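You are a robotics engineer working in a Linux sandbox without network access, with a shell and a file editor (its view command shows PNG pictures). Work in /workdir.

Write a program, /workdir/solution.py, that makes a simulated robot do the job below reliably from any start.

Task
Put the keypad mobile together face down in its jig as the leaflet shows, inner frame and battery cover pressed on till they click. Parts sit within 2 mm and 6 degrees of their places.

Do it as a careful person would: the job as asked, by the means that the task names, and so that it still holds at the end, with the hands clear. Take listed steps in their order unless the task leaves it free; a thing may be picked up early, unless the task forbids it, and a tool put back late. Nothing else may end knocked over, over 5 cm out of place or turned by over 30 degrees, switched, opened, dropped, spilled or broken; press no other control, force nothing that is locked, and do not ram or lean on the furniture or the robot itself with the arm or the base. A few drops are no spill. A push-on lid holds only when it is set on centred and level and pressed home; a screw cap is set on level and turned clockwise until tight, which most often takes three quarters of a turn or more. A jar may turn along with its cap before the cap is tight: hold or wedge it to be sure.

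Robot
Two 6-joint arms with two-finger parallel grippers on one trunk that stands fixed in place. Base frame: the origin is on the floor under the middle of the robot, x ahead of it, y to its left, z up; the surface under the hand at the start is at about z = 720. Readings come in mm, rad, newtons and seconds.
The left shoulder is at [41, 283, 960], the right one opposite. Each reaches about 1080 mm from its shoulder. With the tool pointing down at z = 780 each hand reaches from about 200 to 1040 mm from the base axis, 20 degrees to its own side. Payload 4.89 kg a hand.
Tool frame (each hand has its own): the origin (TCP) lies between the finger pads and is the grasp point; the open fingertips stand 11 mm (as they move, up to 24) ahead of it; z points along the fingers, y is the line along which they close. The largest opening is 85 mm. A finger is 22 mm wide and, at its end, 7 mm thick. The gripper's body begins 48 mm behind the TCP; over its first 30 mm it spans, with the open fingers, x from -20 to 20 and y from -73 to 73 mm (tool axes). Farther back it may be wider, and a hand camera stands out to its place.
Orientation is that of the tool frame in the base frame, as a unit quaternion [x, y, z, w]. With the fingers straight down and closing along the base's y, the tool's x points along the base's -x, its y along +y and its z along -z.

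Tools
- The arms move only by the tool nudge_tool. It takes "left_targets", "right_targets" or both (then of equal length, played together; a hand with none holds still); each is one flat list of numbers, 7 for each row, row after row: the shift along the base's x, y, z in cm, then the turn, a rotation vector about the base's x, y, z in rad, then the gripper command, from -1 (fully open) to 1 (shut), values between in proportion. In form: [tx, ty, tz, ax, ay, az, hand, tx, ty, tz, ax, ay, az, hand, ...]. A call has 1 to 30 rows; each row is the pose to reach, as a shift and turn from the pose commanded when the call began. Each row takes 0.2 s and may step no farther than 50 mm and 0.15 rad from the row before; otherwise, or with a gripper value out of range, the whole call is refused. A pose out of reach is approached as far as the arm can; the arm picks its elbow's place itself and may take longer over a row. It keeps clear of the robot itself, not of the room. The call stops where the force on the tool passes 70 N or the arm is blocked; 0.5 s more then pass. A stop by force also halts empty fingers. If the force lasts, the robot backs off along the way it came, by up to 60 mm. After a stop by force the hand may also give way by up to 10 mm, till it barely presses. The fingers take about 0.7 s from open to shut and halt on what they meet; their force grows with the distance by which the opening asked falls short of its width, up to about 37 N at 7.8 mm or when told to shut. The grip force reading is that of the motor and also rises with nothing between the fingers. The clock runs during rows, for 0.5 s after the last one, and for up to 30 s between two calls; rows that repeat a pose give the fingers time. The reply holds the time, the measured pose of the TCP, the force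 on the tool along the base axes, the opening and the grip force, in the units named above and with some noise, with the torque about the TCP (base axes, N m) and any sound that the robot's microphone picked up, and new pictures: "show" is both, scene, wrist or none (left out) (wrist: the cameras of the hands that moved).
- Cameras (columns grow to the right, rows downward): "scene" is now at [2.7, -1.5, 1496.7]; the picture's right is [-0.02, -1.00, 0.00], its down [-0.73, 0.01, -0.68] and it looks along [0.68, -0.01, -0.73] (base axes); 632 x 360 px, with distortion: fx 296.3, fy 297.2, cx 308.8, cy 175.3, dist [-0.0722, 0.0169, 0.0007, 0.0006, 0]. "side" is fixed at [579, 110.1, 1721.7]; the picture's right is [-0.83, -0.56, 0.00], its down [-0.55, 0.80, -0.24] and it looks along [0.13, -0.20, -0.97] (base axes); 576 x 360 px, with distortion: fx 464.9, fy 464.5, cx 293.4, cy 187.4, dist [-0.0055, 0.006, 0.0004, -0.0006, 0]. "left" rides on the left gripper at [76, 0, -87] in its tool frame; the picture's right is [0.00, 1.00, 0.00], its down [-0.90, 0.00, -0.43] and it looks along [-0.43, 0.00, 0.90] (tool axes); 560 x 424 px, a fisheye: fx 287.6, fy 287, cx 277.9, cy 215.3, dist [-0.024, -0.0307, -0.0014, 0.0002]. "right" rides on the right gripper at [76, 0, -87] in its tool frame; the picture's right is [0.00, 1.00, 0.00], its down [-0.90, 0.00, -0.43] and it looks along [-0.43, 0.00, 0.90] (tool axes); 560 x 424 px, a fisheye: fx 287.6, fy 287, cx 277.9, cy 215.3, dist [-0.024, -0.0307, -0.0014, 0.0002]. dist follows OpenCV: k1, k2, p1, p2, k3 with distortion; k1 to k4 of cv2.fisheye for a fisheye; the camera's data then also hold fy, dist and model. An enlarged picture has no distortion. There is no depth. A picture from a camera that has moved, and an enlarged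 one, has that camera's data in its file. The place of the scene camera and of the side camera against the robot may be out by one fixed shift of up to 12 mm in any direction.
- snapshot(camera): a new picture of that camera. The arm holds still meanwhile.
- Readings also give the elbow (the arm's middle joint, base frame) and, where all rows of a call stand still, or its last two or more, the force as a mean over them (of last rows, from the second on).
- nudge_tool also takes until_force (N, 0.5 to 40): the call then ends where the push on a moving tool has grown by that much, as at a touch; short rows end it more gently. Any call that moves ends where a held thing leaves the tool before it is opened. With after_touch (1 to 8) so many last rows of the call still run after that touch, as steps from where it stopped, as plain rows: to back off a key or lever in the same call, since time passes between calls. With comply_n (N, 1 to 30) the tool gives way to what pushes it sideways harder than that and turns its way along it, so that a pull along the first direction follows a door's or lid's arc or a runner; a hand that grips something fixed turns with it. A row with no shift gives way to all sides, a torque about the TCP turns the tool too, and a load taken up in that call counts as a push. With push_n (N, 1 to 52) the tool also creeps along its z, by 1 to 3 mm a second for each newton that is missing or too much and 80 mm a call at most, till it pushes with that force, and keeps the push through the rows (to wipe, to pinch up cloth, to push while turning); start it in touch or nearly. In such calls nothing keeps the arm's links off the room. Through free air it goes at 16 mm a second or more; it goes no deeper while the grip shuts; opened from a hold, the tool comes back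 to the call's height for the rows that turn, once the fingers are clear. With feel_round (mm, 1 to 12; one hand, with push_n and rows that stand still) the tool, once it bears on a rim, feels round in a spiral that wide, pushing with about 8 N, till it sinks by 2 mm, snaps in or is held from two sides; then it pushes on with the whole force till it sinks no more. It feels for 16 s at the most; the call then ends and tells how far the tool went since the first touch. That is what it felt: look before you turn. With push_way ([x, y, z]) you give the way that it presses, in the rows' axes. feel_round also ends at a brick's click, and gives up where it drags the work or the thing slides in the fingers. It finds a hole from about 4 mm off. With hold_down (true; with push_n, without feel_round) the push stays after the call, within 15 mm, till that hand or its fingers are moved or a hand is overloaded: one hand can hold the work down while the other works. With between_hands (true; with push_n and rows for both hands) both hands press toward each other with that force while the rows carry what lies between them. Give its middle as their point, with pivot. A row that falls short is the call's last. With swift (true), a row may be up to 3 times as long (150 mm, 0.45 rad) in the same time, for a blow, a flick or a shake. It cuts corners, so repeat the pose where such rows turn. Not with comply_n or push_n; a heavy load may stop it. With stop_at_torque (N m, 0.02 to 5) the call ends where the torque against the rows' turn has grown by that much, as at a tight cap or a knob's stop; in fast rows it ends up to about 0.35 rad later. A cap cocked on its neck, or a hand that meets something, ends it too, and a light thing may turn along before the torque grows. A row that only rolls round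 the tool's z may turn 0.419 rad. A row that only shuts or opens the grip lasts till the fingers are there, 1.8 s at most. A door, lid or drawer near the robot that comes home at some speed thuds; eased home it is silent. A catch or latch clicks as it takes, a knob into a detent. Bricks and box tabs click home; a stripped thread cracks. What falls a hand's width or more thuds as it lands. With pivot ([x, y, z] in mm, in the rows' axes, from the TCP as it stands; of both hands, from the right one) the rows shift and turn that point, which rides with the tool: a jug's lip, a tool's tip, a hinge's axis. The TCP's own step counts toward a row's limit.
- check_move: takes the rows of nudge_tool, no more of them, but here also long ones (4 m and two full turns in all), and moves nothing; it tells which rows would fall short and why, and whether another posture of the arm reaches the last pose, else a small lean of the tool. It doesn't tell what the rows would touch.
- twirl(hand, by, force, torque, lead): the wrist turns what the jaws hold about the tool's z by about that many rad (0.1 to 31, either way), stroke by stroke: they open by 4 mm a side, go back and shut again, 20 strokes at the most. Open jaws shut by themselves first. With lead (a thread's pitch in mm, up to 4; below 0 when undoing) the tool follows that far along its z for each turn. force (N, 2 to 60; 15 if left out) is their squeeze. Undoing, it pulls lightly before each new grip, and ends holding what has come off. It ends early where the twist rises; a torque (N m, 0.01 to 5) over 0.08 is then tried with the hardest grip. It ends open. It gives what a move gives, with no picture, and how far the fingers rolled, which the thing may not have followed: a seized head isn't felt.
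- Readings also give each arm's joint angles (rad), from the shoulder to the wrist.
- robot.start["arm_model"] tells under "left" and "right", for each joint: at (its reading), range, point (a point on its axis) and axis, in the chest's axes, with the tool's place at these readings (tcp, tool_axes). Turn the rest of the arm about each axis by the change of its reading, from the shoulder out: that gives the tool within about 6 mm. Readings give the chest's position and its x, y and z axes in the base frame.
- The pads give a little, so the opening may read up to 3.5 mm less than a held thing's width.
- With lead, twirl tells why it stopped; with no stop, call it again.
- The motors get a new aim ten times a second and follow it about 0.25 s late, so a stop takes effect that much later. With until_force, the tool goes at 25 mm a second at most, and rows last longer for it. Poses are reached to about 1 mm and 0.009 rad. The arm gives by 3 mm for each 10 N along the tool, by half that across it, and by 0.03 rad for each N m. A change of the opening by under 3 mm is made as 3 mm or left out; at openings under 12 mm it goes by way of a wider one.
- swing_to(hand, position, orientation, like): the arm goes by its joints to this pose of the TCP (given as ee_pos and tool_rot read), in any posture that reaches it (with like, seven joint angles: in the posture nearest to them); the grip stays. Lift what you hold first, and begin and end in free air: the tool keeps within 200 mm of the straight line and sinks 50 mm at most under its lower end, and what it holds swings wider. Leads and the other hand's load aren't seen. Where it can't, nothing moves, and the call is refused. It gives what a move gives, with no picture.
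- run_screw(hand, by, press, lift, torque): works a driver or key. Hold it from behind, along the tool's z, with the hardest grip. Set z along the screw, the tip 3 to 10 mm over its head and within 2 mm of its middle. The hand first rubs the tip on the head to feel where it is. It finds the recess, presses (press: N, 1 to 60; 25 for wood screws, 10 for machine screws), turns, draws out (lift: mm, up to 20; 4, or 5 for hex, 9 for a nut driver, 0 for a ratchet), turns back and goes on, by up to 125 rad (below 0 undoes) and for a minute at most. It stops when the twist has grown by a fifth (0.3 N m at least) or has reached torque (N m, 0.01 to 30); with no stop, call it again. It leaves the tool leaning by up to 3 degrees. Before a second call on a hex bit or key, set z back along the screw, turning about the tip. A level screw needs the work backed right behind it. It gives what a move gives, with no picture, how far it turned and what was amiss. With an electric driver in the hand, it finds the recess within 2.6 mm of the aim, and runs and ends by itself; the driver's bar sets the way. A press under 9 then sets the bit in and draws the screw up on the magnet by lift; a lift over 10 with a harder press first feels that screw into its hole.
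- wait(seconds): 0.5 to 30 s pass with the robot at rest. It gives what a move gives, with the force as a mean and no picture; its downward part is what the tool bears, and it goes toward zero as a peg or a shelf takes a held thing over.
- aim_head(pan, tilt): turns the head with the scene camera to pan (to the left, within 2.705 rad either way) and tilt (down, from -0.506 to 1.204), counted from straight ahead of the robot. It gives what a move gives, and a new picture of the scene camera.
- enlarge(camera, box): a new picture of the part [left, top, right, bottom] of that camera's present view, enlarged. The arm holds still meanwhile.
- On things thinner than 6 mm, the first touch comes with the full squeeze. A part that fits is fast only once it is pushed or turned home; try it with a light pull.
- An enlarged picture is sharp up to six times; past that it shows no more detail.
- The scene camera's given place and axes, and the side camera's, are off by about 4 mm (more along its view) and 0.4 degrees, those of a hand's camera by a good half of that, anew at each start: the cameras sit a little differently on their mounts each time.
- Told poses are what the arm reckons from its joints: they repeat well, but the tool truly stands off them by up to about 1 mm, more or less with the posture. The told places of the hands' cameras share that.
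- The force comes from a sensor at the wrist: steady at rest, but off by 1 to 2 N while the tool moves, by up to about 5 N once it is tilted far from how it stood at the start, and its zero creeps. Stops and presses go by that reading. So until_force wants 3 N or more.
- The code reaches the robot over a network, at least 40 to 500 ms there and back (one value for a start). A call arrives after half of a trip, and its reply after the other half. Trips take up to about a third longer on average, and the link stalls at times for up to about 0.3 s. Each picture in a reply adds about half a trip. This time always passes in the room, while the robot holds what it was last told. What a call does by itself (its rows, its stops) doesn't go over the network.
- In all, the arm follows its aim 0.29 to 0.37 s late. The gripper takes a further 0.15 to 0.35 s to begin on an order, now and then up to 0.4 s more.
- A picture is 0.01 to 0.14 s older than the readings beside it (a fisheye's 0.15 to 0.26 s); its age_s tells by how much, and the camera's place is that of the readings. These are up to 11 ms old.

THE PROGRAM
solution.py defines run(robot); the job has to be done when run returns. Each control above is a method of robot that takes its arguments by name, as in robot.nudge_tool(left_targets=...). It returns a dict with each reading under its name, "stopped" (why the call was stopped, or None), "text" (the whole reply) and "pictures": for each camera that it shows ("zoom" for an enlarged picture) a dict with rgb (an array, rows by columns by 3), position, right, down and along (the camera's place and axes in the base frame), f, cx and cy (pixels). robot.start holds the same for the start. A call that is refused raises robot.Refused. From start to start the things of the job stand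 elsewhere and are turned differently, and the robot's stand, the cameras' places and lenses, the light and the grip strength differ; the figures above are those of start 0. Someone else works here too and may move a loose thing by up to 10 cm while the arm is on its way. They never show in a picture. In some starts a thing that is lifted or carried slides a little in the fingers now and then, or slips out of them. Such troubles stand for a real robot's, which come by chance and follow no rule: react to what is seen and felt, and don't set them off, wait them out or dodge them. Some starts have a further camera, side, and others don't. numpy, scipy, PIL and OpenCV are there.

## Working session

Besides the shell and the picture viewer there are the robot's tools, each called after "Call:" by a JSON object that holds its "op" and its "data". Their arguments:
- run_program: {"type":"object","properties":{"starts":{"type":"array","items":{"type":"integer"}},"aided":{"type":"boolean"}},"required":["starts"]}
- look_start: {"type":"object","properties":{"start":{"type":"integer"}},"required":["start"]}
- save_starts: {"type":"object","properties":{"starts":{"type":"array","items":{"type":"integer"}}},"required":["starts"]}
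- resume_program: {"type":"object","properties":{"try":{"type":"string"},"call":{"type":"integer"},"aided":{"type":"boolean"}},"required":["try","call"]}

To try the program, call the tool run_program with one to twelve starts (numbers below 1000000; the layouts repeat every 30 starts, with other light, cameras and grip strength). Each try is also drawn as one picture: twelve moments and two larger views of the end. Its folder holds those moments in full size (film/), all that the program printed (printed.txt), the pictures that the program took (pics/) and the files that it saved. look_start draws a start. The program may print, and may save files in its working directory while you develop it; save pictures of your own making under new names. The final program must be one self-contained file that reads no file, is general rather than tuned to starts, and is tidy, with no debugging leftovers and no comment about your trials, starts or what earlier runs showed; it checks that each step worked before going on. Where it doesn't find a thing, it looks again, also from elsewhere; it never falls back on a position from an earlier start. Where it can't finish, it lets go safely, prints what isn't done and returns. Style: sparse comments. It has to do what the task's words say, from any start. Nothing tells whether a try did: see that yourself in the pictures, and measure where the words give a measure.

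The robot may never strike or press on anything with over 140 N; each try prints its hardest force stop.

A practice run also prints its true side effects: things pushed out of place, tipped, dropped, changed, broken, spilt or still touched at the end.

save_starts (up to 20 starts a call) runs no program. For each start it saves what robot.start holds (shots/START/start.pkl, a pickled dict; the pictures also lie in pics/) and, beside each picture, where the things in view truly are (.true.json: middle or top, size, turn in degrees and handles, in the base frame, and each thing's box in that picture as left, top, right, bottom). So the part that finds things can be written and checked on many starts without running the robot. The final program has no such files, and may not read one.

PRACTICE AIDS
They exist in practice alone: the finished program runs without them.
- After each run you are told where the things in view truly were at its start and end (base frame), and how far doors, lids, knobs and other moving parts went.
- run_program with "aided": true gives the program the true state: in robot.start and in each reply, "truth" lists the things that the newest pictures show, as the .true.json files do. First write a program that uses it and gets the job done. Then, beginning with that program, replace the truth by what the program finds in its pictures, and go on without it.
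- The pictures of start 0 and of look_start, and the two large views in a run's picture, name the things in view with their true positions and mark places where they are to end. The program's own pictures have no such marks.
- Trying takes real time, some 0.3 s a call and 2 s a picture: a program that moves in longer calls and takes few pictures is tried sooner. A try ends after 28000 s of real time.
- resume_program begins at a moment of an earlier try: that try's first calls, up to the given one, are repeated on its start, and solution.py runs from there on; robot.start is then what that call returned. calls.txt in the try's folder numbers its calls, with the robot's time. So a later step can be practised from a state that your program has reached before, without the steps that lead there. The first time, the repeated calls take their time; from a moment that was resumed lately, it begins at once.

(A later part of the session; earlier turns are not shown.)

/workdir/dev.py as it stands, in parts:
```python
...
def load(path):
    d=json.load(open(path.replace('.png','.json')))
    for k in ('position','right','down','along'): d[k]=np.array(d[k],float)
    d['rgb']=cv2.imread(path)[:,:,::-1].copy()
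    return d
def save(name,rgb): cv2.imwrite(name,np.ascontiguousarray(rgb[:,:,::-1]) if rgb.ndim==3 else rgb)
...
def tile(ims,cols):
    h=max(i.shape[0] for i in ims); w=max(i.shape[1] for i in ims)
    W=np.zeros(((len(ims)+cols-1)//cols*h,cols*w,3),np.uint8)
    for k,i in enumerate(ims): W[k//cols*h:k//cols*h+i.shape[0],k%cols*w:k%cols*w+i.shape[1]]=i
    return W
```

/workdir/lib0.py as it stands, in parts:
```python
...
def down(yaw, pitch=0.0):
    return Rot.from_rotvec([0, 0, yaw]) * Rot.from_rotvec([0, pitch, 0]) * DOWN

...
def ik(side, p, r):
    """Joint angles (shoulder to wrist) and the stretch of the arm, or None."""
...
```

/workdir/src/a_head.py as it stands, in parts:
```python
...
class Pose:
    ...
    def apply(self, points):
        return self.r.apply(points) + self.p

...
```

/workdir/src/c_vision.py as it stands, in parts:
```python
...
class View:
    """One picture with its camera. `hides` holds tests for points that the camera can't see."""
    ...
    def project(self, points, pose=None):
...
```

View /workdir/tmp/a.png

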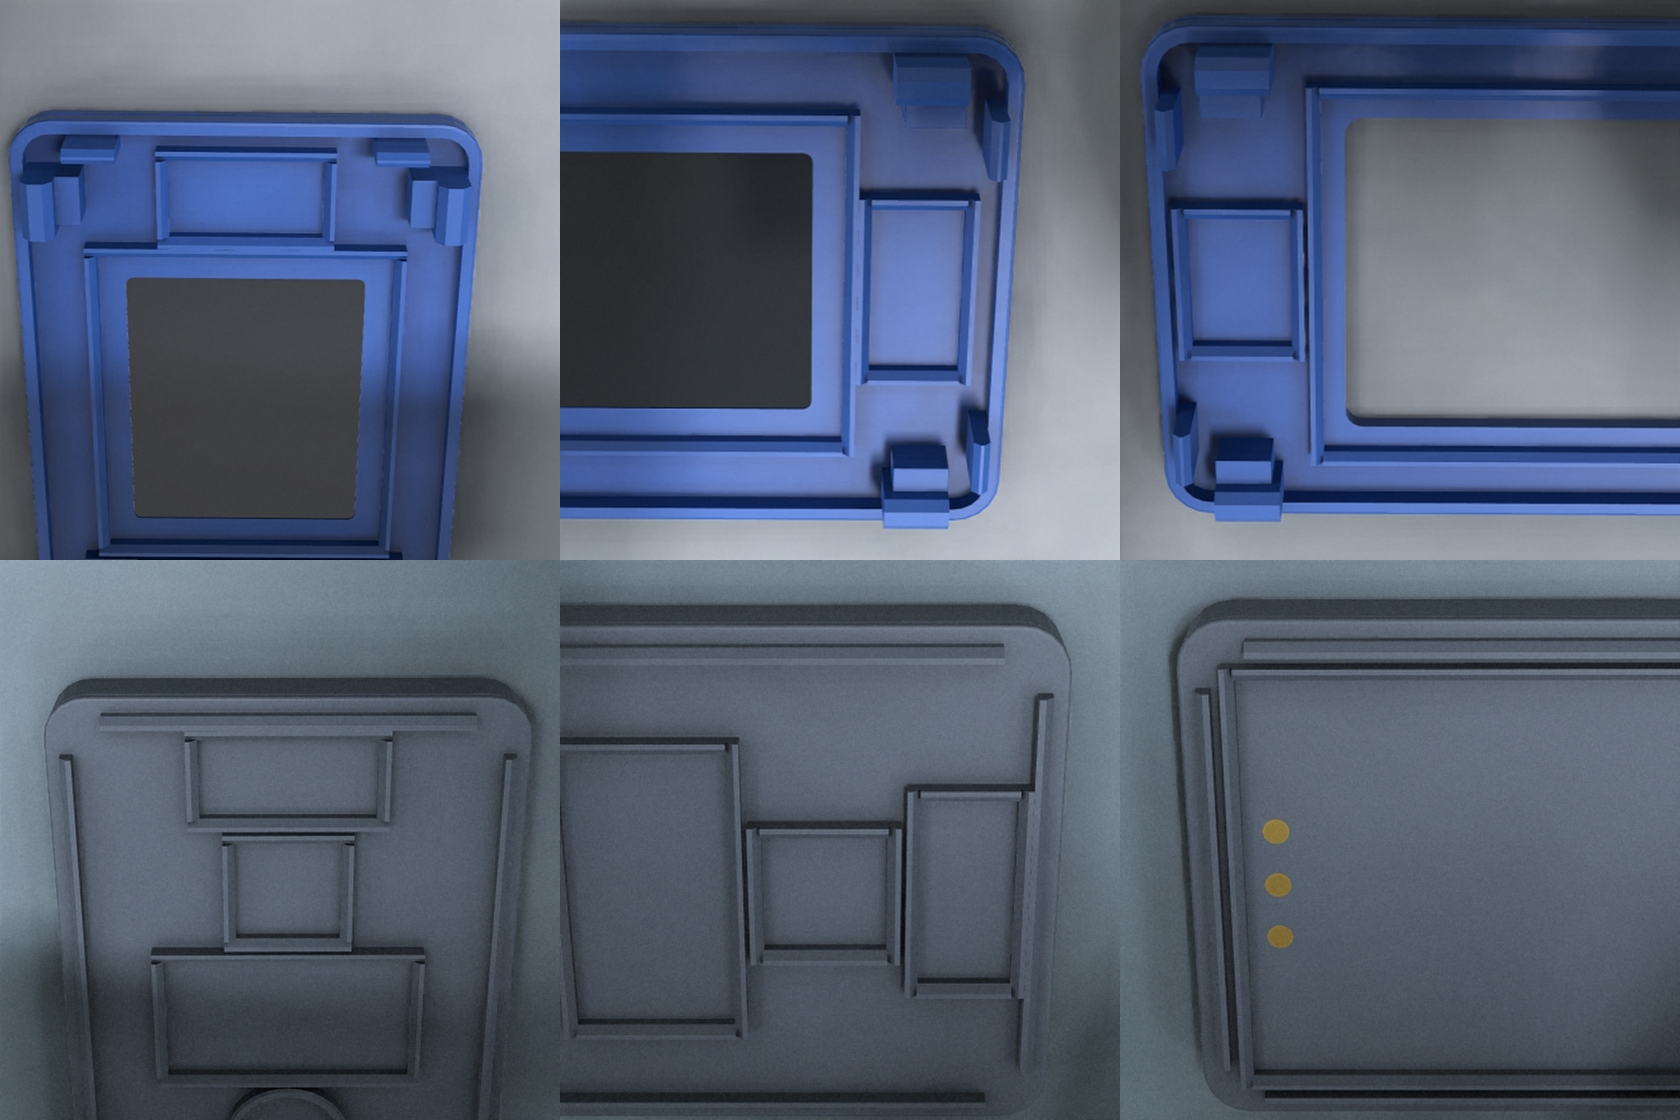

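```bash
cd /workdir; cat > tmp/r1.py <<'E'
import sys; sys.path.insert(0,'/workdir')
from lib0 import *
d=pickle.load(open('alltruth.pkl','rb'))
def best(t,offs,axes,skews=(0,)):
    c=np.array(t['centre'],float); yaw=np.radians(t['yaw'])
    for sk in skews:
      for lean in range(0,61,2):
        for side in ('left','right'):
            for ax in axes:
              for ssk in (-1,1):
                for sg in (1,-1):
                    for o in offs:
                        y=yaw+ax+np.radians(sk*ssk)
                        r=down(y,sg*np.radians(lean))
                        tip=c+Rot.from_rotvec([0,0,yaw]).apply([o,0,0])
                        z=r.apply([0,0,1]); x=r.apply([1,0,0])
                        corner=22*z+(11*np.sign(-x[2])*x if lean else 0)
                        p=tip-corner+[0,0,0]
                        k=ik(side,p,r); k2=ik(side,p+[0,0,25],r)
                        if k and max(k[0],k2[0])<813 and abs(k[4])<3: return side[0],lean*sg,o,sk*ssk
for s,T in d.items():
    t=T['green main board']
    print(s,t['centre'],t['yaw'],best(t,(0,-35,35),(0,np.pi)),best(t,(0,-50,50),(0,np.pi)),best(t,(0,-35,35),(0,np.pi),(15,)),best(t,(0,-35,35),(0,np.pi),(25,)))
for s,T in d.items():
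    row=[]
    for n,t in T.items():
        if 'size' not in t or 'label' in n or 'board' in n or 'mailer' in n: continue
        big=t['size'][0]>100
        b=best(t,(0,-35,35) if big else (0,),(0,np.pi) if big else np.arange(4)*np.pi/2)
        if not b or b[1]: row.append((n.split()[-1],b and b[1]))
    print(s,row)
E
python tmp/r1.py
```

```text
0 [888.0, 41.0, 730.0] -82.0 ('l', 0, 0, 0) ('l', 0, 0, 0) ('l', 0, 0, -15) ('l', 0, 0, -25)
1 [909.0, -84.0, 730.0] -79.0 ('r', 0, 0, 0) ('r', 0, 0, 0) ('r', 0, 0, -15) ('r', 0, 0, -25)
2 [1010.0, 84.0, 730.0] -95.0 None None None ('l', -36, -35, 25)
3 [916.0, 70.0, 730.0] -77.0 ('l', 0, -35, 0) ('l', 0, -50, 0) ('l', 0, -35, -15) ('l', 0, -35, -25)
4 [962.0, 119.0, 730.0] -102.0 None ('r', 44, 50, 0) ('l', -24, 0, 15) ('l', -16, 0, 25)
5 [935.0, -24.0, 730.0] -68.0 ('l', -14, -35, 0) ('l', -10, -50, 0) ('l', -12, -35, 15) ('l', -12, -35, 25)
6 [835.0, 90.0, 730.0] -90.0 ('l', 0, 0, 0) ('l', 0, 0, 0) ('l', 0, 0, -15) ('l', 0, 0, -25)
7 [996.0, -15.0, 730.0] -92.0 None None ('r', 38, 35, -15) ('r', 30, 35, -25)
8 [935.0, -10.0, 730.0] -90.0 ('r', 22, 35, 0) ('r', 20, 50, 0) ('r', 14, 35, -15) ('r', 12, 35, -25)
9 [857.0, -67.0, 730.0] -95.0 ('l', 0, -35, 0) ('l', 0, -50, 0) ('l', 0, -35, -15) ('l', 0, -35, -25)
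10 [968.0, 75.0, 730.0] -85.0 ('l', -24, -35, 0) ('l', -22, -50, 0) ('l', -16, -35, 15) ('l', -14, -35, 25)
11 [894.0, -19.0, 730.0] -93.0 ('r', 0, 35, 0) ('r', 0, 50, 0) ('r', 0, 35, -15) ('r', 0, 35, -25)
12 [992.0, 73.0, 730.0] -85.0 ('l', -50, -35, 0) ('l', -44, -50, 0) ('l', -26, -35, 15) ('l', -22, -35, 25)
13 [997.0, 54.0, 730.0] -95.0 None None ('l', -50, -35, 15) ('l', -34, -35, 25)
14 [861.0, 163.0, 730.0] -53.0 ('l', 0, 0, 0) ('l', 0, 0, 0) ('l', 0, 0, -15) ('l', 0, 0, -25)
15 [924.0, -40.0, 730.0] -91.0 ('r', 8, 35, 0) ('r', 6, 50, 0) ('r', 6, 35, -15) ('r', 6, 35, -25)
16 [823.0, 234.0, 730.0] -82.0 ('l', 0, 0, 0) ('l', 0, 0, 0) ('l', 0, 0, -15) ('l', 0, 0, -25)
17 [874.0, 153.0, 730.0] -87.0 ('l', 0, 0, 0) ('l', 0, 0, 0) ('l', 0, 0, -15) ('l', 0, 0, -25)
18 [973.0, 84.0, 730.0] -92.0 None None ('l', -22, -35, 15) ('l', -18, -35, 25)
19 [926.0, 56.0, 730.0] -90.0 ('l', -6, -35, 0) ('l', 2, -50, 0) ('l', -6, -35, 15) ('l', -6, -35, 25)
0 [('motor', 10)]
1 []
2 [('ringer', -12)]
3 [('socket', -6), ('lamp', 6), ('battery', -6)]
4 [('frame', 28)]
5 []
6 []
7 [('keypad', 12), ('camera', -12)]
8 [('display', 8), ('battery', -18)]
9 []
10 [('battery', 24)]
11 []
12 []
13 [('keypad', -18), ('motor', -12)]
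14 []
15 []
16 []
17 [('camera', -22)]
18 [('ringer', 18)]
19 []
```

```bash
cd /workdir; cat > tmp/v1.py <<'E'
import sys; sys.path.insert(0,'/workdir')
from dv import *
d=pickle.load(open('runs/006_start0/views.pkl','rb'))
f=pickle.load(open('runs/007_start0/fing.pkl','rb'))
print(type(f), list(f)[:20] if isinstance(f,dict) else len(f))
ims=[d[k][0][0]['rgb'] for k in [('board',0),('board',1)]]
save('tmp/a.png',tile(ims,2))
E
python tmp/v1.py; cat ex4.py; ls runs/007_start0/pics | head -40
```

```text
<class 'dict'> [85, 56, 30, 14]
PARK = {'left': [380, 520, 1000], 'right': [380, -520, 1000]}
def run(robot):
    A = {s: Arm(robot, s) for s in ('left', 'right')}
    T = {t['name'].split()[-1]:t for t in robot.start['truth'] if 'size' in t and 'label' not in t['name']}
    A['left'].go(PARK['left'])
    R = A['right']
    def rep(tag):
        print(tag, np.round(R.cp,2), np.round(R.p-R.cp,2), np.round((R.r*R.cr.inv()).as_rotvec(),4), R.w, R.last['right_finger_force'], R.f, R.last['time_s'], R.last['stopped'])
    R.go([640,20,800], down(0), hold=3); rep('a')
    for i in range(3):
        R.read(robot.wait(seconds=0.5)); rep('wait')
    for d in ([.3,0,0],)*5+([-.3,0,0],)*5+([0,.3,0],)*4+([0,-.3,0],)*4+([0,0,-.3],)*4+([0,0,.3],)*4:
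        R.go(R.cp+d, hold=1); rep(str(d))
    for w in (85,70,62,56,50,44,36,30,24,18,12,0):
        R.go([640,20,752], w=w, hold=7); rep('w %d'%w)
        res = R.go([640,20,725], step=1.0, until_force=3, hold=0); rep('touch')
        if w == 85: print(res['text'])
        res = robot.wait(seconds=0.6); R.read(res); rep('   after'); print('    ', res['right_mean force'])
    R.go([640,20,800], w=85, hold=5); rep('a')
    out = {}
    for w in (85, 56, 30, 14):
        R.go(w=w, hold=7)
        out[w] = robot.enlarge(camera='right', box=[130,200,430,400])['pictures']['zoom'], R.p, R.r.as_quat(), R.w
    R.go(w=85)
    c = np.array(T['socket']['centre']); yaw = np.radians(T['socket']['yaw'])
    for y in (yaw, yaw+np.pi):
        R.go([c[0],c[1],790], down(0), hold=0)
        R.go([c[0],c[1],770], down(y), hold=3)
        zoom_on(R, corners(c, yaw, 20, 24, 723))
    R.go([c[0],c[1],800], down(0), hold=0)
    pickle.dump(out, open('fing.pkl', 'wb'))
000_left.json
000_left.png
000_right.json
000_right.png
000_scene.json
000_scene.png
000_side.json
000_side.png
089_zoom.json
089_zoom.png
092_zoom.json
092_zoom.png
094_zoom.json
094_zoom.png
096_zoom.json
096_zoom.png
101_zoom.json
101_zoom.png
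105_zoom.json
105_zoom.png
```

View /workdir/tmp/a.png

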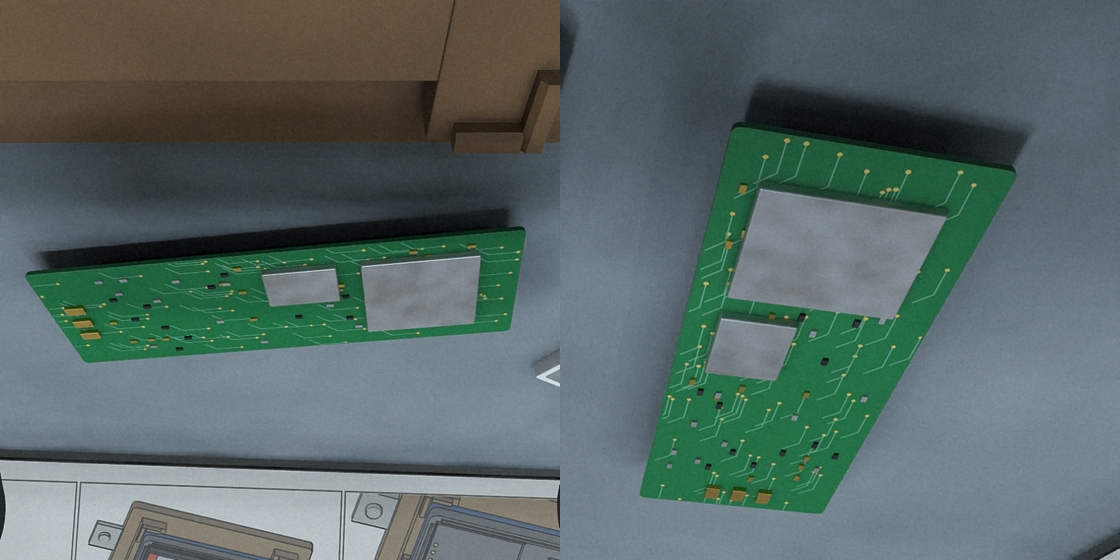

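```bash
cd /workdir; cut -c1-110 runs/008_start0/printed.txt; sed -n 1,32p runs/007_start0/printed.txt | cut -c1-110; grep -n -A22 "touch" runs/007_start0/printed.txt | sed -n 1,30p | cut -c1-250
```

```text
a [ 740. -100.  800.] [-0.1  0.3 -0.1] [ 0.    -0.002 -0.002] 2.9
back [740.2 -99.8 800.2] [-0.1  0.4 -0.3] [ 0.    -0.002  0.002] 4.2
back [740.4 -99.6 800.4] [0.1 0.  0.3] [ 0.    -0.002  0.004] 5.6
back [740.6 -99.4 800.6] [0.1 0.2 0.3] [ 0.    -0.002 -0.002] 6.9
back [740.8 -99.2 800.8] [-0.3  0.4  0.1] [ 0.    -0.002 -0.   ] 8.2
back [741. -99. 801.] [-0.  -0.1  0.3] [ 0.    -0.002 -0.   ] 9.5
back [741.2 -98.8 801.2] [-0.5 -0.1  0.4] [ 0.002 -0.004 -0.002] 10.8
back [741.4 -98.6 801.4] [-0.  -0.1  0.5] [ 0.    -0.002 -0.   ] 12.1
back [741.6 -98.4 801.6] [-0.2 -0.2  0.3] [ 0.    -0.004 -0.002] 13.4
back [741.8 -98.2 801.8] [-0.6 -0.4 -0. ] [ 0.    -0.002  0.002] 14.7
back [742. -98. 802.] [ 0.1 -0.1  0.2] [ 0.    -0.004  0.002] 16.1
back [742.2 -97.8 802.2] [-0.2  0.2 -0.3] [ 0.    -0.002 -0.002] 17.4
back [742.4 -97.6 802.4] [-0.   0.3  0.2] [ 0.    -0.004 -0.002] 18.7
rot [742.4 -97.6 802.4] [-0.   0.4  0.2] [ 0.0001 -0.004  -0.004 ] 19.8
rot [742.4 -97.6 802.4] [-0.   0.4  0.2] [ 0.0001 -0.004  -0.006 ] 20.9
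rot [742.4 -97.6 802.4] [-0.   0.4  0.1] [ 0.0001 -0.004   0.002 ] 22.0
rot [742.4 -97.6 802.4] [-0.   0.4  0.1] [ 0.0001 -0.004  -0.    ] 23.1
rot [742.4 -97.6 802.4] [-0.   0.4  0.1] [ 0.0001 -0.004  -0.002 ] 24.2
rot [742.4 -97.6 802.4] [-0.   0.4  0.1] [ 0.0001 -0.004  -0.004 ] 25.3
rot [742.4 -97.6 802.4] [-0.   0.4  0.1] [ 0.0001 -0.004   0.002 ] 26.4
rot [742.4 -97.6 802.4] [-0.   0.4  0.1] [ 0.0001 -0.004  -0.    ] 27.6
rot y [742.4 -97.6 802.4] [-0.   0.4  0.1] [ 0.0001 -0.006  -0.    ] 28.7
rot y [742.4 -97.6 802.4] [0.1 0.4 0.1] [ 0.0019  0.002  -0.    ] 29.8
rot y [742.4 -97.6 802.4] [0.1 0.4 0.1] [ 0.0019  0.     -0.    ] 31.0
rot y [742.4 -97.6 802.4] [0.1 0.4 0.1] [ 0.0019 -0.002  -0.    ] 32.1
rot y [742.4 -97.6 802.4] [0.1 0.4 0.1] [ 0.0019 -0.004  -0.    ] 33.2
rot y [742.4 -97.6 802.4] [0.2 0.4 0.2] [ 0.0017  0.002  -0.    ] 34.4
rot y [742.4 -97.6 802.4] [0.2 0.4 0.1] [ 0.0017  0.     -0.    ] 35.5
rot y [742.4 -97.6 802.4] [0.2 0.4 0.2] [ 0.0017 -0.002  -0.    ] 36.6
1.4 [743.8 -97.6 802.4] [-0.3  0.1  0.1] [ 0.0017 -0.002  -0.    ] 37.7
1.4 [745.2 -97.6 802.4] [-0.   0.2  0.1] [ 0.0017 -0.002  -0.    ] 38.8
1.4 [746.6 -97.6 802.4] [-0.4  0.6  0.1] [ 0.0017 -0.002  -0.    ] 39.9
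1.4 [748.  -97.6 802.4] [0.1 0.5 0.2] [ 0.0017 -0.002  -0.    ] 41.0
1.4 [749.4 -97.6 802.4] [-0.3  0.2  0.2] [ 0.0017 -0.002  -0.    ] 42.1
1.4 [750.8 -97.6 802.4] [-0.1  0.5  0.1] [ 0.0017 -0.002  -0.    ] 43.3
2.4 [750.8 -95.2 802.4] [0.1 0.2 0.3] [ 0.0017 -0.002  -0.    ] 44.4
2.4 [750.8 -92.8 802.4] [ 0.3 -0.2  0.1] [ 0.0017 -0.002  -0.    ] 45.5
2.4 [750.8 -90.4 802.4] [-0.  -0.1 -0. ] [ 0.0017 -0.002  -0.    ] 46.6
2.4 [750.8 -88.  802.4] [-0.1 -0.5  0.2] [ 0.0017 -0.002  -0.    ] 47.7
2.4 [750.8 -85.6 802.4] [-0.  -0.2  0.1] [ 0.0017 -0.002  -0.    ] 48.8
2.4 [750.8 -83.2 802.4] [0.1 0.4 0.1] [ 0.0017 -0.002  -0.    ] 49.9
wait [750.8 -83.2 802.4] [0.1 0.3 0.1] [ 0.0017 -0.002  -0.    ] 53.5
wait [750.8 -83.2 802.4] [0.1 0.3 0.1] [ 0.0017 -0.002  -0.    ] 57.0
wait [750.8 -83.2 802.4] [0.1 0.3 0.1] [ 0.0017 -0.002  -0.    ] 60.6
wait [750.8 -83.2 802.4] [0.1 0.3 0.1] [ 0.0017 -0.002  -0.    ] 64.1
wait [750.8 -83.2 802.4] [0.1 0.3 0.1] [ 0.0017 -0.002  -0.    ] 67.7
wait [750.8 -83.2 802.4] [0.1 0.3 0.1] [ 0.0017 -0.002  -0.    ] 71.2
wait [750.8 -83.2 802.4] [0.1 0.3 0.1] [ 0.0017 -0.002  -0.    ] 74.8
wait [750.8 -83.2 802.4] [0.1 0.3 0.1] [ 0.0017 -0.002  -0.    ] 78.3
down [750.8 -83.2 792.4] [0.3 0.2 0.3] [ 0.0017 -0.002  -0.    ] 79.5
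up [750.8 -83.2 802.4] [-0.1  0.3 -0.3] [ 0.0017  0.     -0.    ] 80.6
down [750.8 -83.2 792.4] [-0.   0.4 -0.1] [ 0.0017 -0.002  -0.    ] 81.7
up [750.8 -83.2 802.4] [-0.   0.2 -0.4] [ 0.0017  0.     -0.    ] 82.8
down [750.8 -83.2 792.4] [-0.1  0.3 -0.1] [ 0.0017 -0.002  -0.    ] 83.9
up [750.8 -83.2 802.4] [-0.2  0.1 -0.1] [ 0.0017  0.     -0.    ] 85.0
down [750.8 -83.2 792.4] [ 0.1  0.3 -0. ] [ 0.0017 -0.002  -0.    ] 86.1
up [750.8 -83.2 802.4] [-0.1  0.2  0.2] [ 0.0017  0.     -0.    ] 87.2
down [750.8 -83.2 792.4] [ 0.1  0.3 -0. ] [ 0.0017 -0.002  -0.    ] 88.3
up [750.8 -83.2 802.4] [-0.3  0.2  0.1] [ 0.0017  0.     -0.    ] 89.5
down [750.8 -83.2 792.4] [-0.   0.2  0.1] [ 0.0017 -0.002  -0.    ] 90.6
up [750.8 -83.2 802.4] [ 0.2  0.3 -0. ] [ 0.0017  0.     -0.    ] 91.7
down [750.8 -83.2 792.4] [-0.1  0.3  0.2] [ 0.0017 -0.002  -0.    ] 92.8
up [750.8 -83.2 802.4] [-0.1  0.3  0.4] [ 0.0017  0.     -0.    ] 93.9
down [750.8 -83.2 792.4] [-0.   0.5  0.1] [ 0.0017 -0.002  -0.    ] 95.0
up [750.8 -83.2 802.4] [ 0.2  0.1 -0.1] [ 0.0017  0.     -0.    ] 96.1
a [640.  20. 800.] [ 0.   0.3 -0.3] [ 0.002 -0.002 -0.002] 85.1 0.0 [-0.5 -0.6  0.4] 6.0 None
wait [640.  20. 800.] [ 0.   0.2 -0.2] [ 0.002 -0.002 -0.002] 85.1 0.2 [-0.3 -0.7  0.4] 7.1 None
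wait [640.  20. 800.] [ 0.   0.2 -0.2] [ 0.002 -0.002 -0.002] 85.1 0.0 [-0.5 -0.1  0.3] 8.1 None
wait [640.  20. 800.] [ 0.   0.2 -0.2] [ 0.002 -0.002 -0.002] 85.1 0.1 [-0.4 -0.5  0.2] 9.2 None
[0.3, 0, 0] [640.3  20.  800. ] [-0.3  0.2 -0.2] [ 0.002 -0.002 -0.002] 85.1 0.1 [-0.4 -0.4  0.1] 10.3 None
[0.3, 0, 0] [640.6  20.  800. ] [ 0.1  0.  -0.2] [ 0.002 -0.002 -0.002] 85.1 0.1 [-0.6  0.   0.5] 11.4 None
[0.3, 0, 0] [640.9  20.  800. ] [-0.3  0.  -0.2] [ 0.002 -0.002 -0.002] 85.1 0.1 [-0.1  0.3  0. ] 12.5 None
[0.3, 0, 0] [641.2  20.  800. ] [-0.6  0.  -0.2] [ 0.002 -0.002 -0.002] 85.1 0.0 [-0.3 -0.5  0.4] 13.6 None
[0.3, 0, 0] [641.5  20.  800. ] [ 0.1  0.1 -0.1] [ 0.002 -0.002 -0.002] 85.1 0.0 [-0.7 -0.1  0.3] 14.7 None
[-0.3, 0, 0] [641.2  20.  800. ] [0.4 0.1 0. ] [ 0.002 -0.002 -0.002] 85.1 0.1 [-0.6 -0.2  0. ] 15.8 None
[-0.3, 0, 0] [640.9  20.  800. ] [-0.2  0.2  0.1] [ 0.002 -0.002 -0.002] 85.1 0.0 [-0.5 -0.7  0.7] 16.9 None
[-0.3, 0, 0] [640.6  20.  800. ] [0.2 0.1 0.1] [ 0.002 -0.002 -0.002] 85.1 0.0 [-0.3 -0.5  0.4] 18.1 None
[-0.3, 0, 0] [640.3  20.  800. ] [0.5 0.1 0.1] [ 0.002 -0.002 -0.002] 85.1 0.1 [-0.3 -0.2  0.4] 19.2 None
[-0.3, 0, 0] [640.  20. 800.] [-0.2  0.2  0.1] [ 0.002 -0.002 -0.002] 85.1 0.1 [-0.3 -0.3  0.2] 20.3 None
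[0, 0.3, 0] [640.   20.3 800. ] [-0.2 -0.1  0.1] [ 0.002 -0.002 -0.002] 85.1 0.0 [-0.3 -0.2  0. ] 21.4 None
[0, 0.3, 0] [640.   20.6 800. ] [-0.2 -0.4  0.1] [ 0.002 -0.002 -0.002] 85.1 0.0 [-0.2 -0.3  0. ] 22.5 None
[0, 0.3, 0] [640.   20.9 800. ] [-0.3  0.3  0.2] [ 0.002 -0.002 -0.002] 85.1 0.0 [-0.2 -0.3  0.1] 23.6 None
[0, 0.3, 0] [640.   21.2 800. ] [-0.3 -0.   0.2] [ 0.002 -0.002 -0.002] 85.1 0.1 [ 0.  -0.3 -0.3] 24.7 None
[0, -0.3, 0] [640.   20.9 800. ] [-0.3  0.3  0.2] [ 0.002 -0.002 -0.002] 85.1 0.0 [-0.1 -0.1  0.1] 25.8 None
[0, -0.3, 0] [640.   20.6 800. ] [-0.3  0.6  0.2] [ 0.002 -0.002 -0.002] 85.1 0.1 [ 0.1 -0.6  0. ] 27.0 None
[0, -0.3, 0] [640.   20.3 800. ] [-0.2 -0.1  0.3] [ 0.002 -0.002 -0.002] 85.1 0.0 [-0.1 -0.4 -0.3] 28.1 None
[0, -0.3, 0] [640.  20. 800.] [-0.3  0.2  0.3] [ 0.002 -0.002 -0.002] 85.1 0.1 [-0.3  0.1  0. ] 29.2 None
[0, 0, -0.3] [640.   20.  799.7] [-0.3  0.2  0.6] [ 0.002 -0.002 -0.002] 85.1 0.2 [-0.2  0.3  0.1] 30.3 None
[0, 0, -0.3] [640.   20.  799.4] [-0.3  0.2 -0.4] [ 0.002 -0.002 -0.002] 85.1 0.0 [-0.2 -0.2  0.3] 31.4 None
[0, 0, -0.3] [640.   20.  799.1] [-0.3  0.2 -0.1] [ 0.002 -0.002 -0.002] 85.1 0.1 [-0.5  0.   0.2] 32.5 None
[0, 0, -0.3] [640.   20.  798.8] [-0.3  0.2  0.2] [ 0.002 -0.002 -0.002] 85.1 0.0 [-0.4  0.   0. ] 33.6 None
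[0, 0, 0.3] [640.   20.  799.1] [-0.3  0.2 -0.1] [ 0.002 -0.002 -0.002] 85.1 0.0 [-0.2 -0.3  0.1] 34.7 None
[0, 0, 0.3] [640.   20.  799.4] [-0.2  0.2 -0.4] [ 0.002 -0.002 -0.002] 85.1 0.1 [-0.1 -0.2  0.3] 35.9 None
[0, 0, 0.3] [640.   20.  799.7] [-0.3  0.2 -0.7] [ 0.002 -0.002 -0.002] 85.1 0.0 [ 0.  -0.2  0.1] 37.0 None
[0, 0, 0.3] [640.  20. 800.] [-0.3  0.3  0.4] [ 0.002 -0.002 -0.002] 85.1 0.0 [-0.3 -0.2  0.2] 38.1 None
w 85 [640.  20. 752.] [ 0.1  0.2 -0.2] [ 0.002 -0.002 -0.002] 85.1 0.0 [-0.3  0.2  0.2] 40.6 None
touch [640.2  20.2 731.5] [0. 0. 0.] [0. 0. 0.] 85.1 0.1 [-0.5  0.1  1.5] 45.9 stopped in row 24 (right hand):
32:touch [640.2  20.2 731.5] [0. 0. 0.] [0. 0. 0.] 85.1 0.1 [-0.5  0.1  1.5] 45.9 stopped in row 24 (right hand): the force on the tool changed by as much as was asked; the commanded pose now lies on the row's line, as far along as the tool got
33-time_s: 45.9
34-left_ee_pos: [379.9, 520.1, 999.9]
35-left_tool_rot: [0.0, 1.0, 0.0, 0.0]
36-left_wrist_force: [0.4, -0.2, 0.4]
37-left_wrist_torque: [0.03, 0.04, 0.0]
38-left_width: 85.1
39-left_finger_force: 0.1
40-left_joint angles: [-0.714, -0.41, 0.0, 2.258, 1.848, 1.571, -0.714]
41-left_elbow: [-64.2, 303.9, 1350.0]
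42-right_ee_pos: [640.2, 20.2, 731.5]
43-right_tool_rot: [0.001, 1.0, 0.001, 0.001]
44-right_wrist_force: [-0.5, 0.1, 1.5]
45-right_wrist_torque: [-0.02, -0.04, 0.03]
46-right_width: 85.1
47-right_finger_force: 0.1
48-right_joint angles: [0.464, 0.866, 0.0, 1.436, 2.304, 1.571, 0.466]
49-right_elbow: [346.0, -269.1, 1235.0]
50-right joints allow a turn about the tool's z of: [2.443, -3.491]
51-chest position: [-0.2, 0.0, 959.9]
52-chest axes: [[1.0, 0.0, 0.0], [0.0, 1.0, 0.0], [0.0, 0.0, 1.0]]
53-head pan, tilt: [-0.017, 0.82]
54-stopped in row 24 (right hand): the force on the tool changed by as much as was asked; the commanded pose now lies on the row's line, as far along as the tool got
--
58:touch [639.9  20.1 736.9] [0. 0. 0.] [0. 0. 0.] 70.5 0.2 [-0.5 -0.1  0.7] 53.5 stopped in row 18 (right hand): the force on the tool changed by as much as was asked; the commanded pose now lies on the row's line, as far along as the tool got
59-   after [639.9  20.1 736.9] [0. 0. 0.] [-0.002  0.     0.   ] 70.5 0.0 [-0.5  0.   0.3] 54.6 None
60-     [-0.41, -0.26, 0.43]
61-w 62 [640.  20. 752.] [-0.2  0.   0. ] [-0.002  0.     0.   ] 62.3 0.1 [ 0.  -0.3 -0.3] 56.9 None
62:touch [640.   20.1 739.1] [0. 0. 0.] [0. 0. 0.] 62.3 0.3 [-0.2 -0.1  1.2] 60.7 stopped in row 16 (right hand): the force on the tool changed by as much as was asked; the commanded pose now lies on the row's line, as far along as the tool got
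63-   after [640.   20.1 739.1] [0. 0. 0.] [0. 0. 0.] 62.3 0.1 [-0.4  0.   0.8] 61.8 None
```

```bash
cd /workdir; python - <<'E'
import pickle, numpy as np
np.set_printoptions(precision=2,suppress=True,linewidth=200)
for s in range(20):
    d=pickle.load(open(f'shots/{s}/start.pkl','rb'))
    if s==0:
        print(list(d)); 
        m=d['arm_model']['right']; print(type(m), m)
    print(s,d['chest position'],d['left_ee_pos'],d['right_ee_pos'],d['left_tool_rot'],list(d['pictures']), round(d['pictures']['left']['f']))
E
cat > tmp/v1.py <<'E'
import sys; sys.path.insert(0,'/workdir')
from dv import *
f=pickle.load(open('runs/007_start0/fing.pkl','rb'))
ims=[]
for w,(pic,p,q,ww) in f.items():
    v=View(pic); T=Pose(p,Rot.from_quat(q)); im=v.rgb.copy()
    tip=np.interp(ww,[0,12,17.3,22.4,30.4,36.5,44.5,50.4,56.4,62.3,70.5,85.1],[24.6,25,25,24.9,24.1,23.7,22.5,21.5,20.5,19.1,16.9,11.5])
    for s in (-1,1):
        for x,y,z in [(11,0,0),(11,7,0),(-11,0,0),(11,0,-10),(11,7,-10),(11,0,-20),(11,7,-20),(11,0,-30),(11,0,-40),(11,17,-30),(11,17,-40)]:
            u=v.project(T.apply([[x,s*(ww/2+y),tip+z]]))[0]
            cv2.circle(im,(int(u[0]),int(u[1])),2,(255,0,0),-1)
    ims.append(im)
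save('tmp/a.png',tile(ims,2))
E
python tmp/v1.py
```

```text
['stopped', 'text', 'time_s', 'left_ee_pos', 'left_tool_rot', 'left_wrist_force', 'left_wrist_torque', 'left_width', 'left_finger_force', 'left_joint angles', 'left_elbow', 'right_ee_pos', 'right_tool_rot', 'right_wrist_force', 'right_wrist_torque', 'right_width', 'right_finger_force', 'right_joint angles', 'right_elbow', 'chest position', 'chest axes', 'head pan, tilt', 'pictures', 'arm_model']
<class 'dict'> {'at': [0.03944, 0.11833, 0.0, 1.87483, 1.99474, 1.57062, 0.04136], 'range': [[-2.96706, 2.96706], [-1.65806, 1.95477], [0.0, 0.0], [0.03491, 2.86234], [-1.15192, 4.76475], [-2.96706, 2.96706], [-3.05433, 3.05433]], 'point': [[60.0, -420.0, 0.0], [54.6, -282.1, 0.0], [54.6, -282.1, 0.0], [109.9, -411.0, 422.0], [467.1, -396.9, 261.3], [462.1, -270.0, 261.3], [562.2, -266.0, 161.5]], 'axis': [[0.0, 0.0, 1.0], [-0.0395, 0.9992, 0.0], [0.0, 0.0, 0.0], [-0.0395, 0.9992, 0.0], [0.0395, -0.9992, 0.0], [-0.9992, -0.0395, -0.0017], [0.0016, 0.0003, -1.0]], 'slides': [False, False, False, False, False, False, False], 'tcp': [562.4, -266.0, 19.5], 'tool_axes': [[-1.0, 0.0019, -0.0016], [0.0019, 1.0, 0.0003], [0.0016, 0.0003, -1.0]]}
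0 [-0.2, 0.0, 959.9] [608.7, 209.0, 1012.8] [562.5, -266.0, 979.4] [0.0, 1.0, 0.0, 0.0] ['scene', 'right', 'left', 'side'] 288
1 [0.0, 0.2, 960.0] [551.4, 104.0, 1055.5] [580.7, -261.3, 976.7] [-0.001, 1.0, -0.001, 0.0] ['scene', 'right', 'left', 'side'] 288
2 [0.2, -0.1, 960.0] [599.5, 356.5, 1041.9] [556.1, -71.2, 1026.8] [0.0, 1.0, 0.0, 0.0] ['scene', 'right', 'left', 'side'] 288
3 [0.0, -0.2, 960.1] [691.5, 284.8, 1039.2] [620.4, -281.7, 960.4] [0.0, 1.0, 0.0, 0.0] ['scene', 'right', 'left', 'side'] 288
4 [-0.1, -0.0, 959.8] [567.1, 250.9, 988.8] [546.3, -124.0, 972.8] [0.0, 1.0, 0.0, 0.0] ['scene', 'right', 'left', 'side'] 288
5 [0.2, -0.1, 960.0] [654.0, 182.7, 1056.0] [675.5, -398.2, 996.6] [0.0, 1.0, 0.0, 0.0] ['scene', 'right', 'left', 'side'] 288
6 [0.2, 0.0, 959.9] [644.7, 350.6, 991.1] [555.2, -78.0, 1040.1] [-0.001, 1.0, 0.0, 0.0] ['scene', 'right', 'left', 'side'] 288
7 [0.0, -0.0, 960.1] [590.0, 319.9, 1003.9] [684.2, -305.1, 1016.6] [0.0, 1.0, 0.0, 0.0] ['scene', 'right', 'left', 'side'] 288
8 [0.1, -0.0, 959.8] [620.5, 220.8, 1011.1] [604.5, -194.9, 1066.8] [-0.001, 1.0, 0.0, -0.001] ['scene', 'right', 'left', 'side'] 288
9 [0.2, -0.1, 960.0] [627.8, 182.0, 981.4] [717.6, -368.9, 993.0] [0.0, 1.0, 0.0, 0.0] ['scene', 'right', 'left', 'side'] 288
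10 [0.0, -0.1, 960.1] [661.0, 265.4, 1035.4] [599.4, -182.5, 1056.8] [0.0, 1.0, 0.0, 0.0] ['scene', 'right', 'left', 'side'] 288
11 [0.2, 0.1, 959.9] [650.1, 237.5, 1049.3] [654.9, -359.1, 1069.2] [0.0, 1.0, 0.0, 0.0] ['scene', 'right', 'left', 'side'] 288
12 [0.0, 0.0, 960.1] [616.8, 267.5, 964.2] [679.6, -345.4, 1010.5] [0.0, 1.0, 0.0, -0.001] ['scene', 'right', 'left', 'side'] 288
13 [0.0, -0.1, 960.1] [522.9, 201.7, 1051.2] [506.2, -242.2, 1038.6] [0.0, 1.0, -0.001, -0.001] ['scene', 'right', 'left', 'side'] 288
14 [0.1, 0.2, 960.1] [583.2, 341.7, 1068.4] [607.4, -112.7, 1064.9] [0.0, 1.0, 0.0, 0.0] ['scene', 'right', 'left', 'side'] 288
15 [-0.1, 0.0, 960.1] [598.4, 329.9, 1034.7] [536.2, -163.8, 1050.5] [0.0, 1.0, 0.0, 0.0] ['scene', 'right', 'left', 'side'] 288
16 [0.0, -0.0, 960.1] [672.1, 402.1, 986.1] [620.6, -96.0, 961.1] [0.0, 1.0, 0.0, 0.0] ['scene', 'right', 'left', 'side'] 288
17 [0.2, 0.0, 960.1] [527.8, 339.7, 999.4] [640.9, -84.2, 964.1] [0.0, 1.0, 0.0, -0.001] ['scene', 'right', 'left', 'side'] 288
18 [-0.0, 0.1, 960.2] [627.5, 385.8, 1013.7] [641.7, -209.8, 964.2] [0.0, 1.0, 0.0, 0.0] ['scene', 'right', 'left', 'side'] 288
19 [0.0, 0.1, 960.0] [645.1, 323.8, 1028.0] [584.1, -267.5, 1049.9] [0.0, 1.0, 0.0, 0.001] ['scene', 'right', 'left', 'side'] 288
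```

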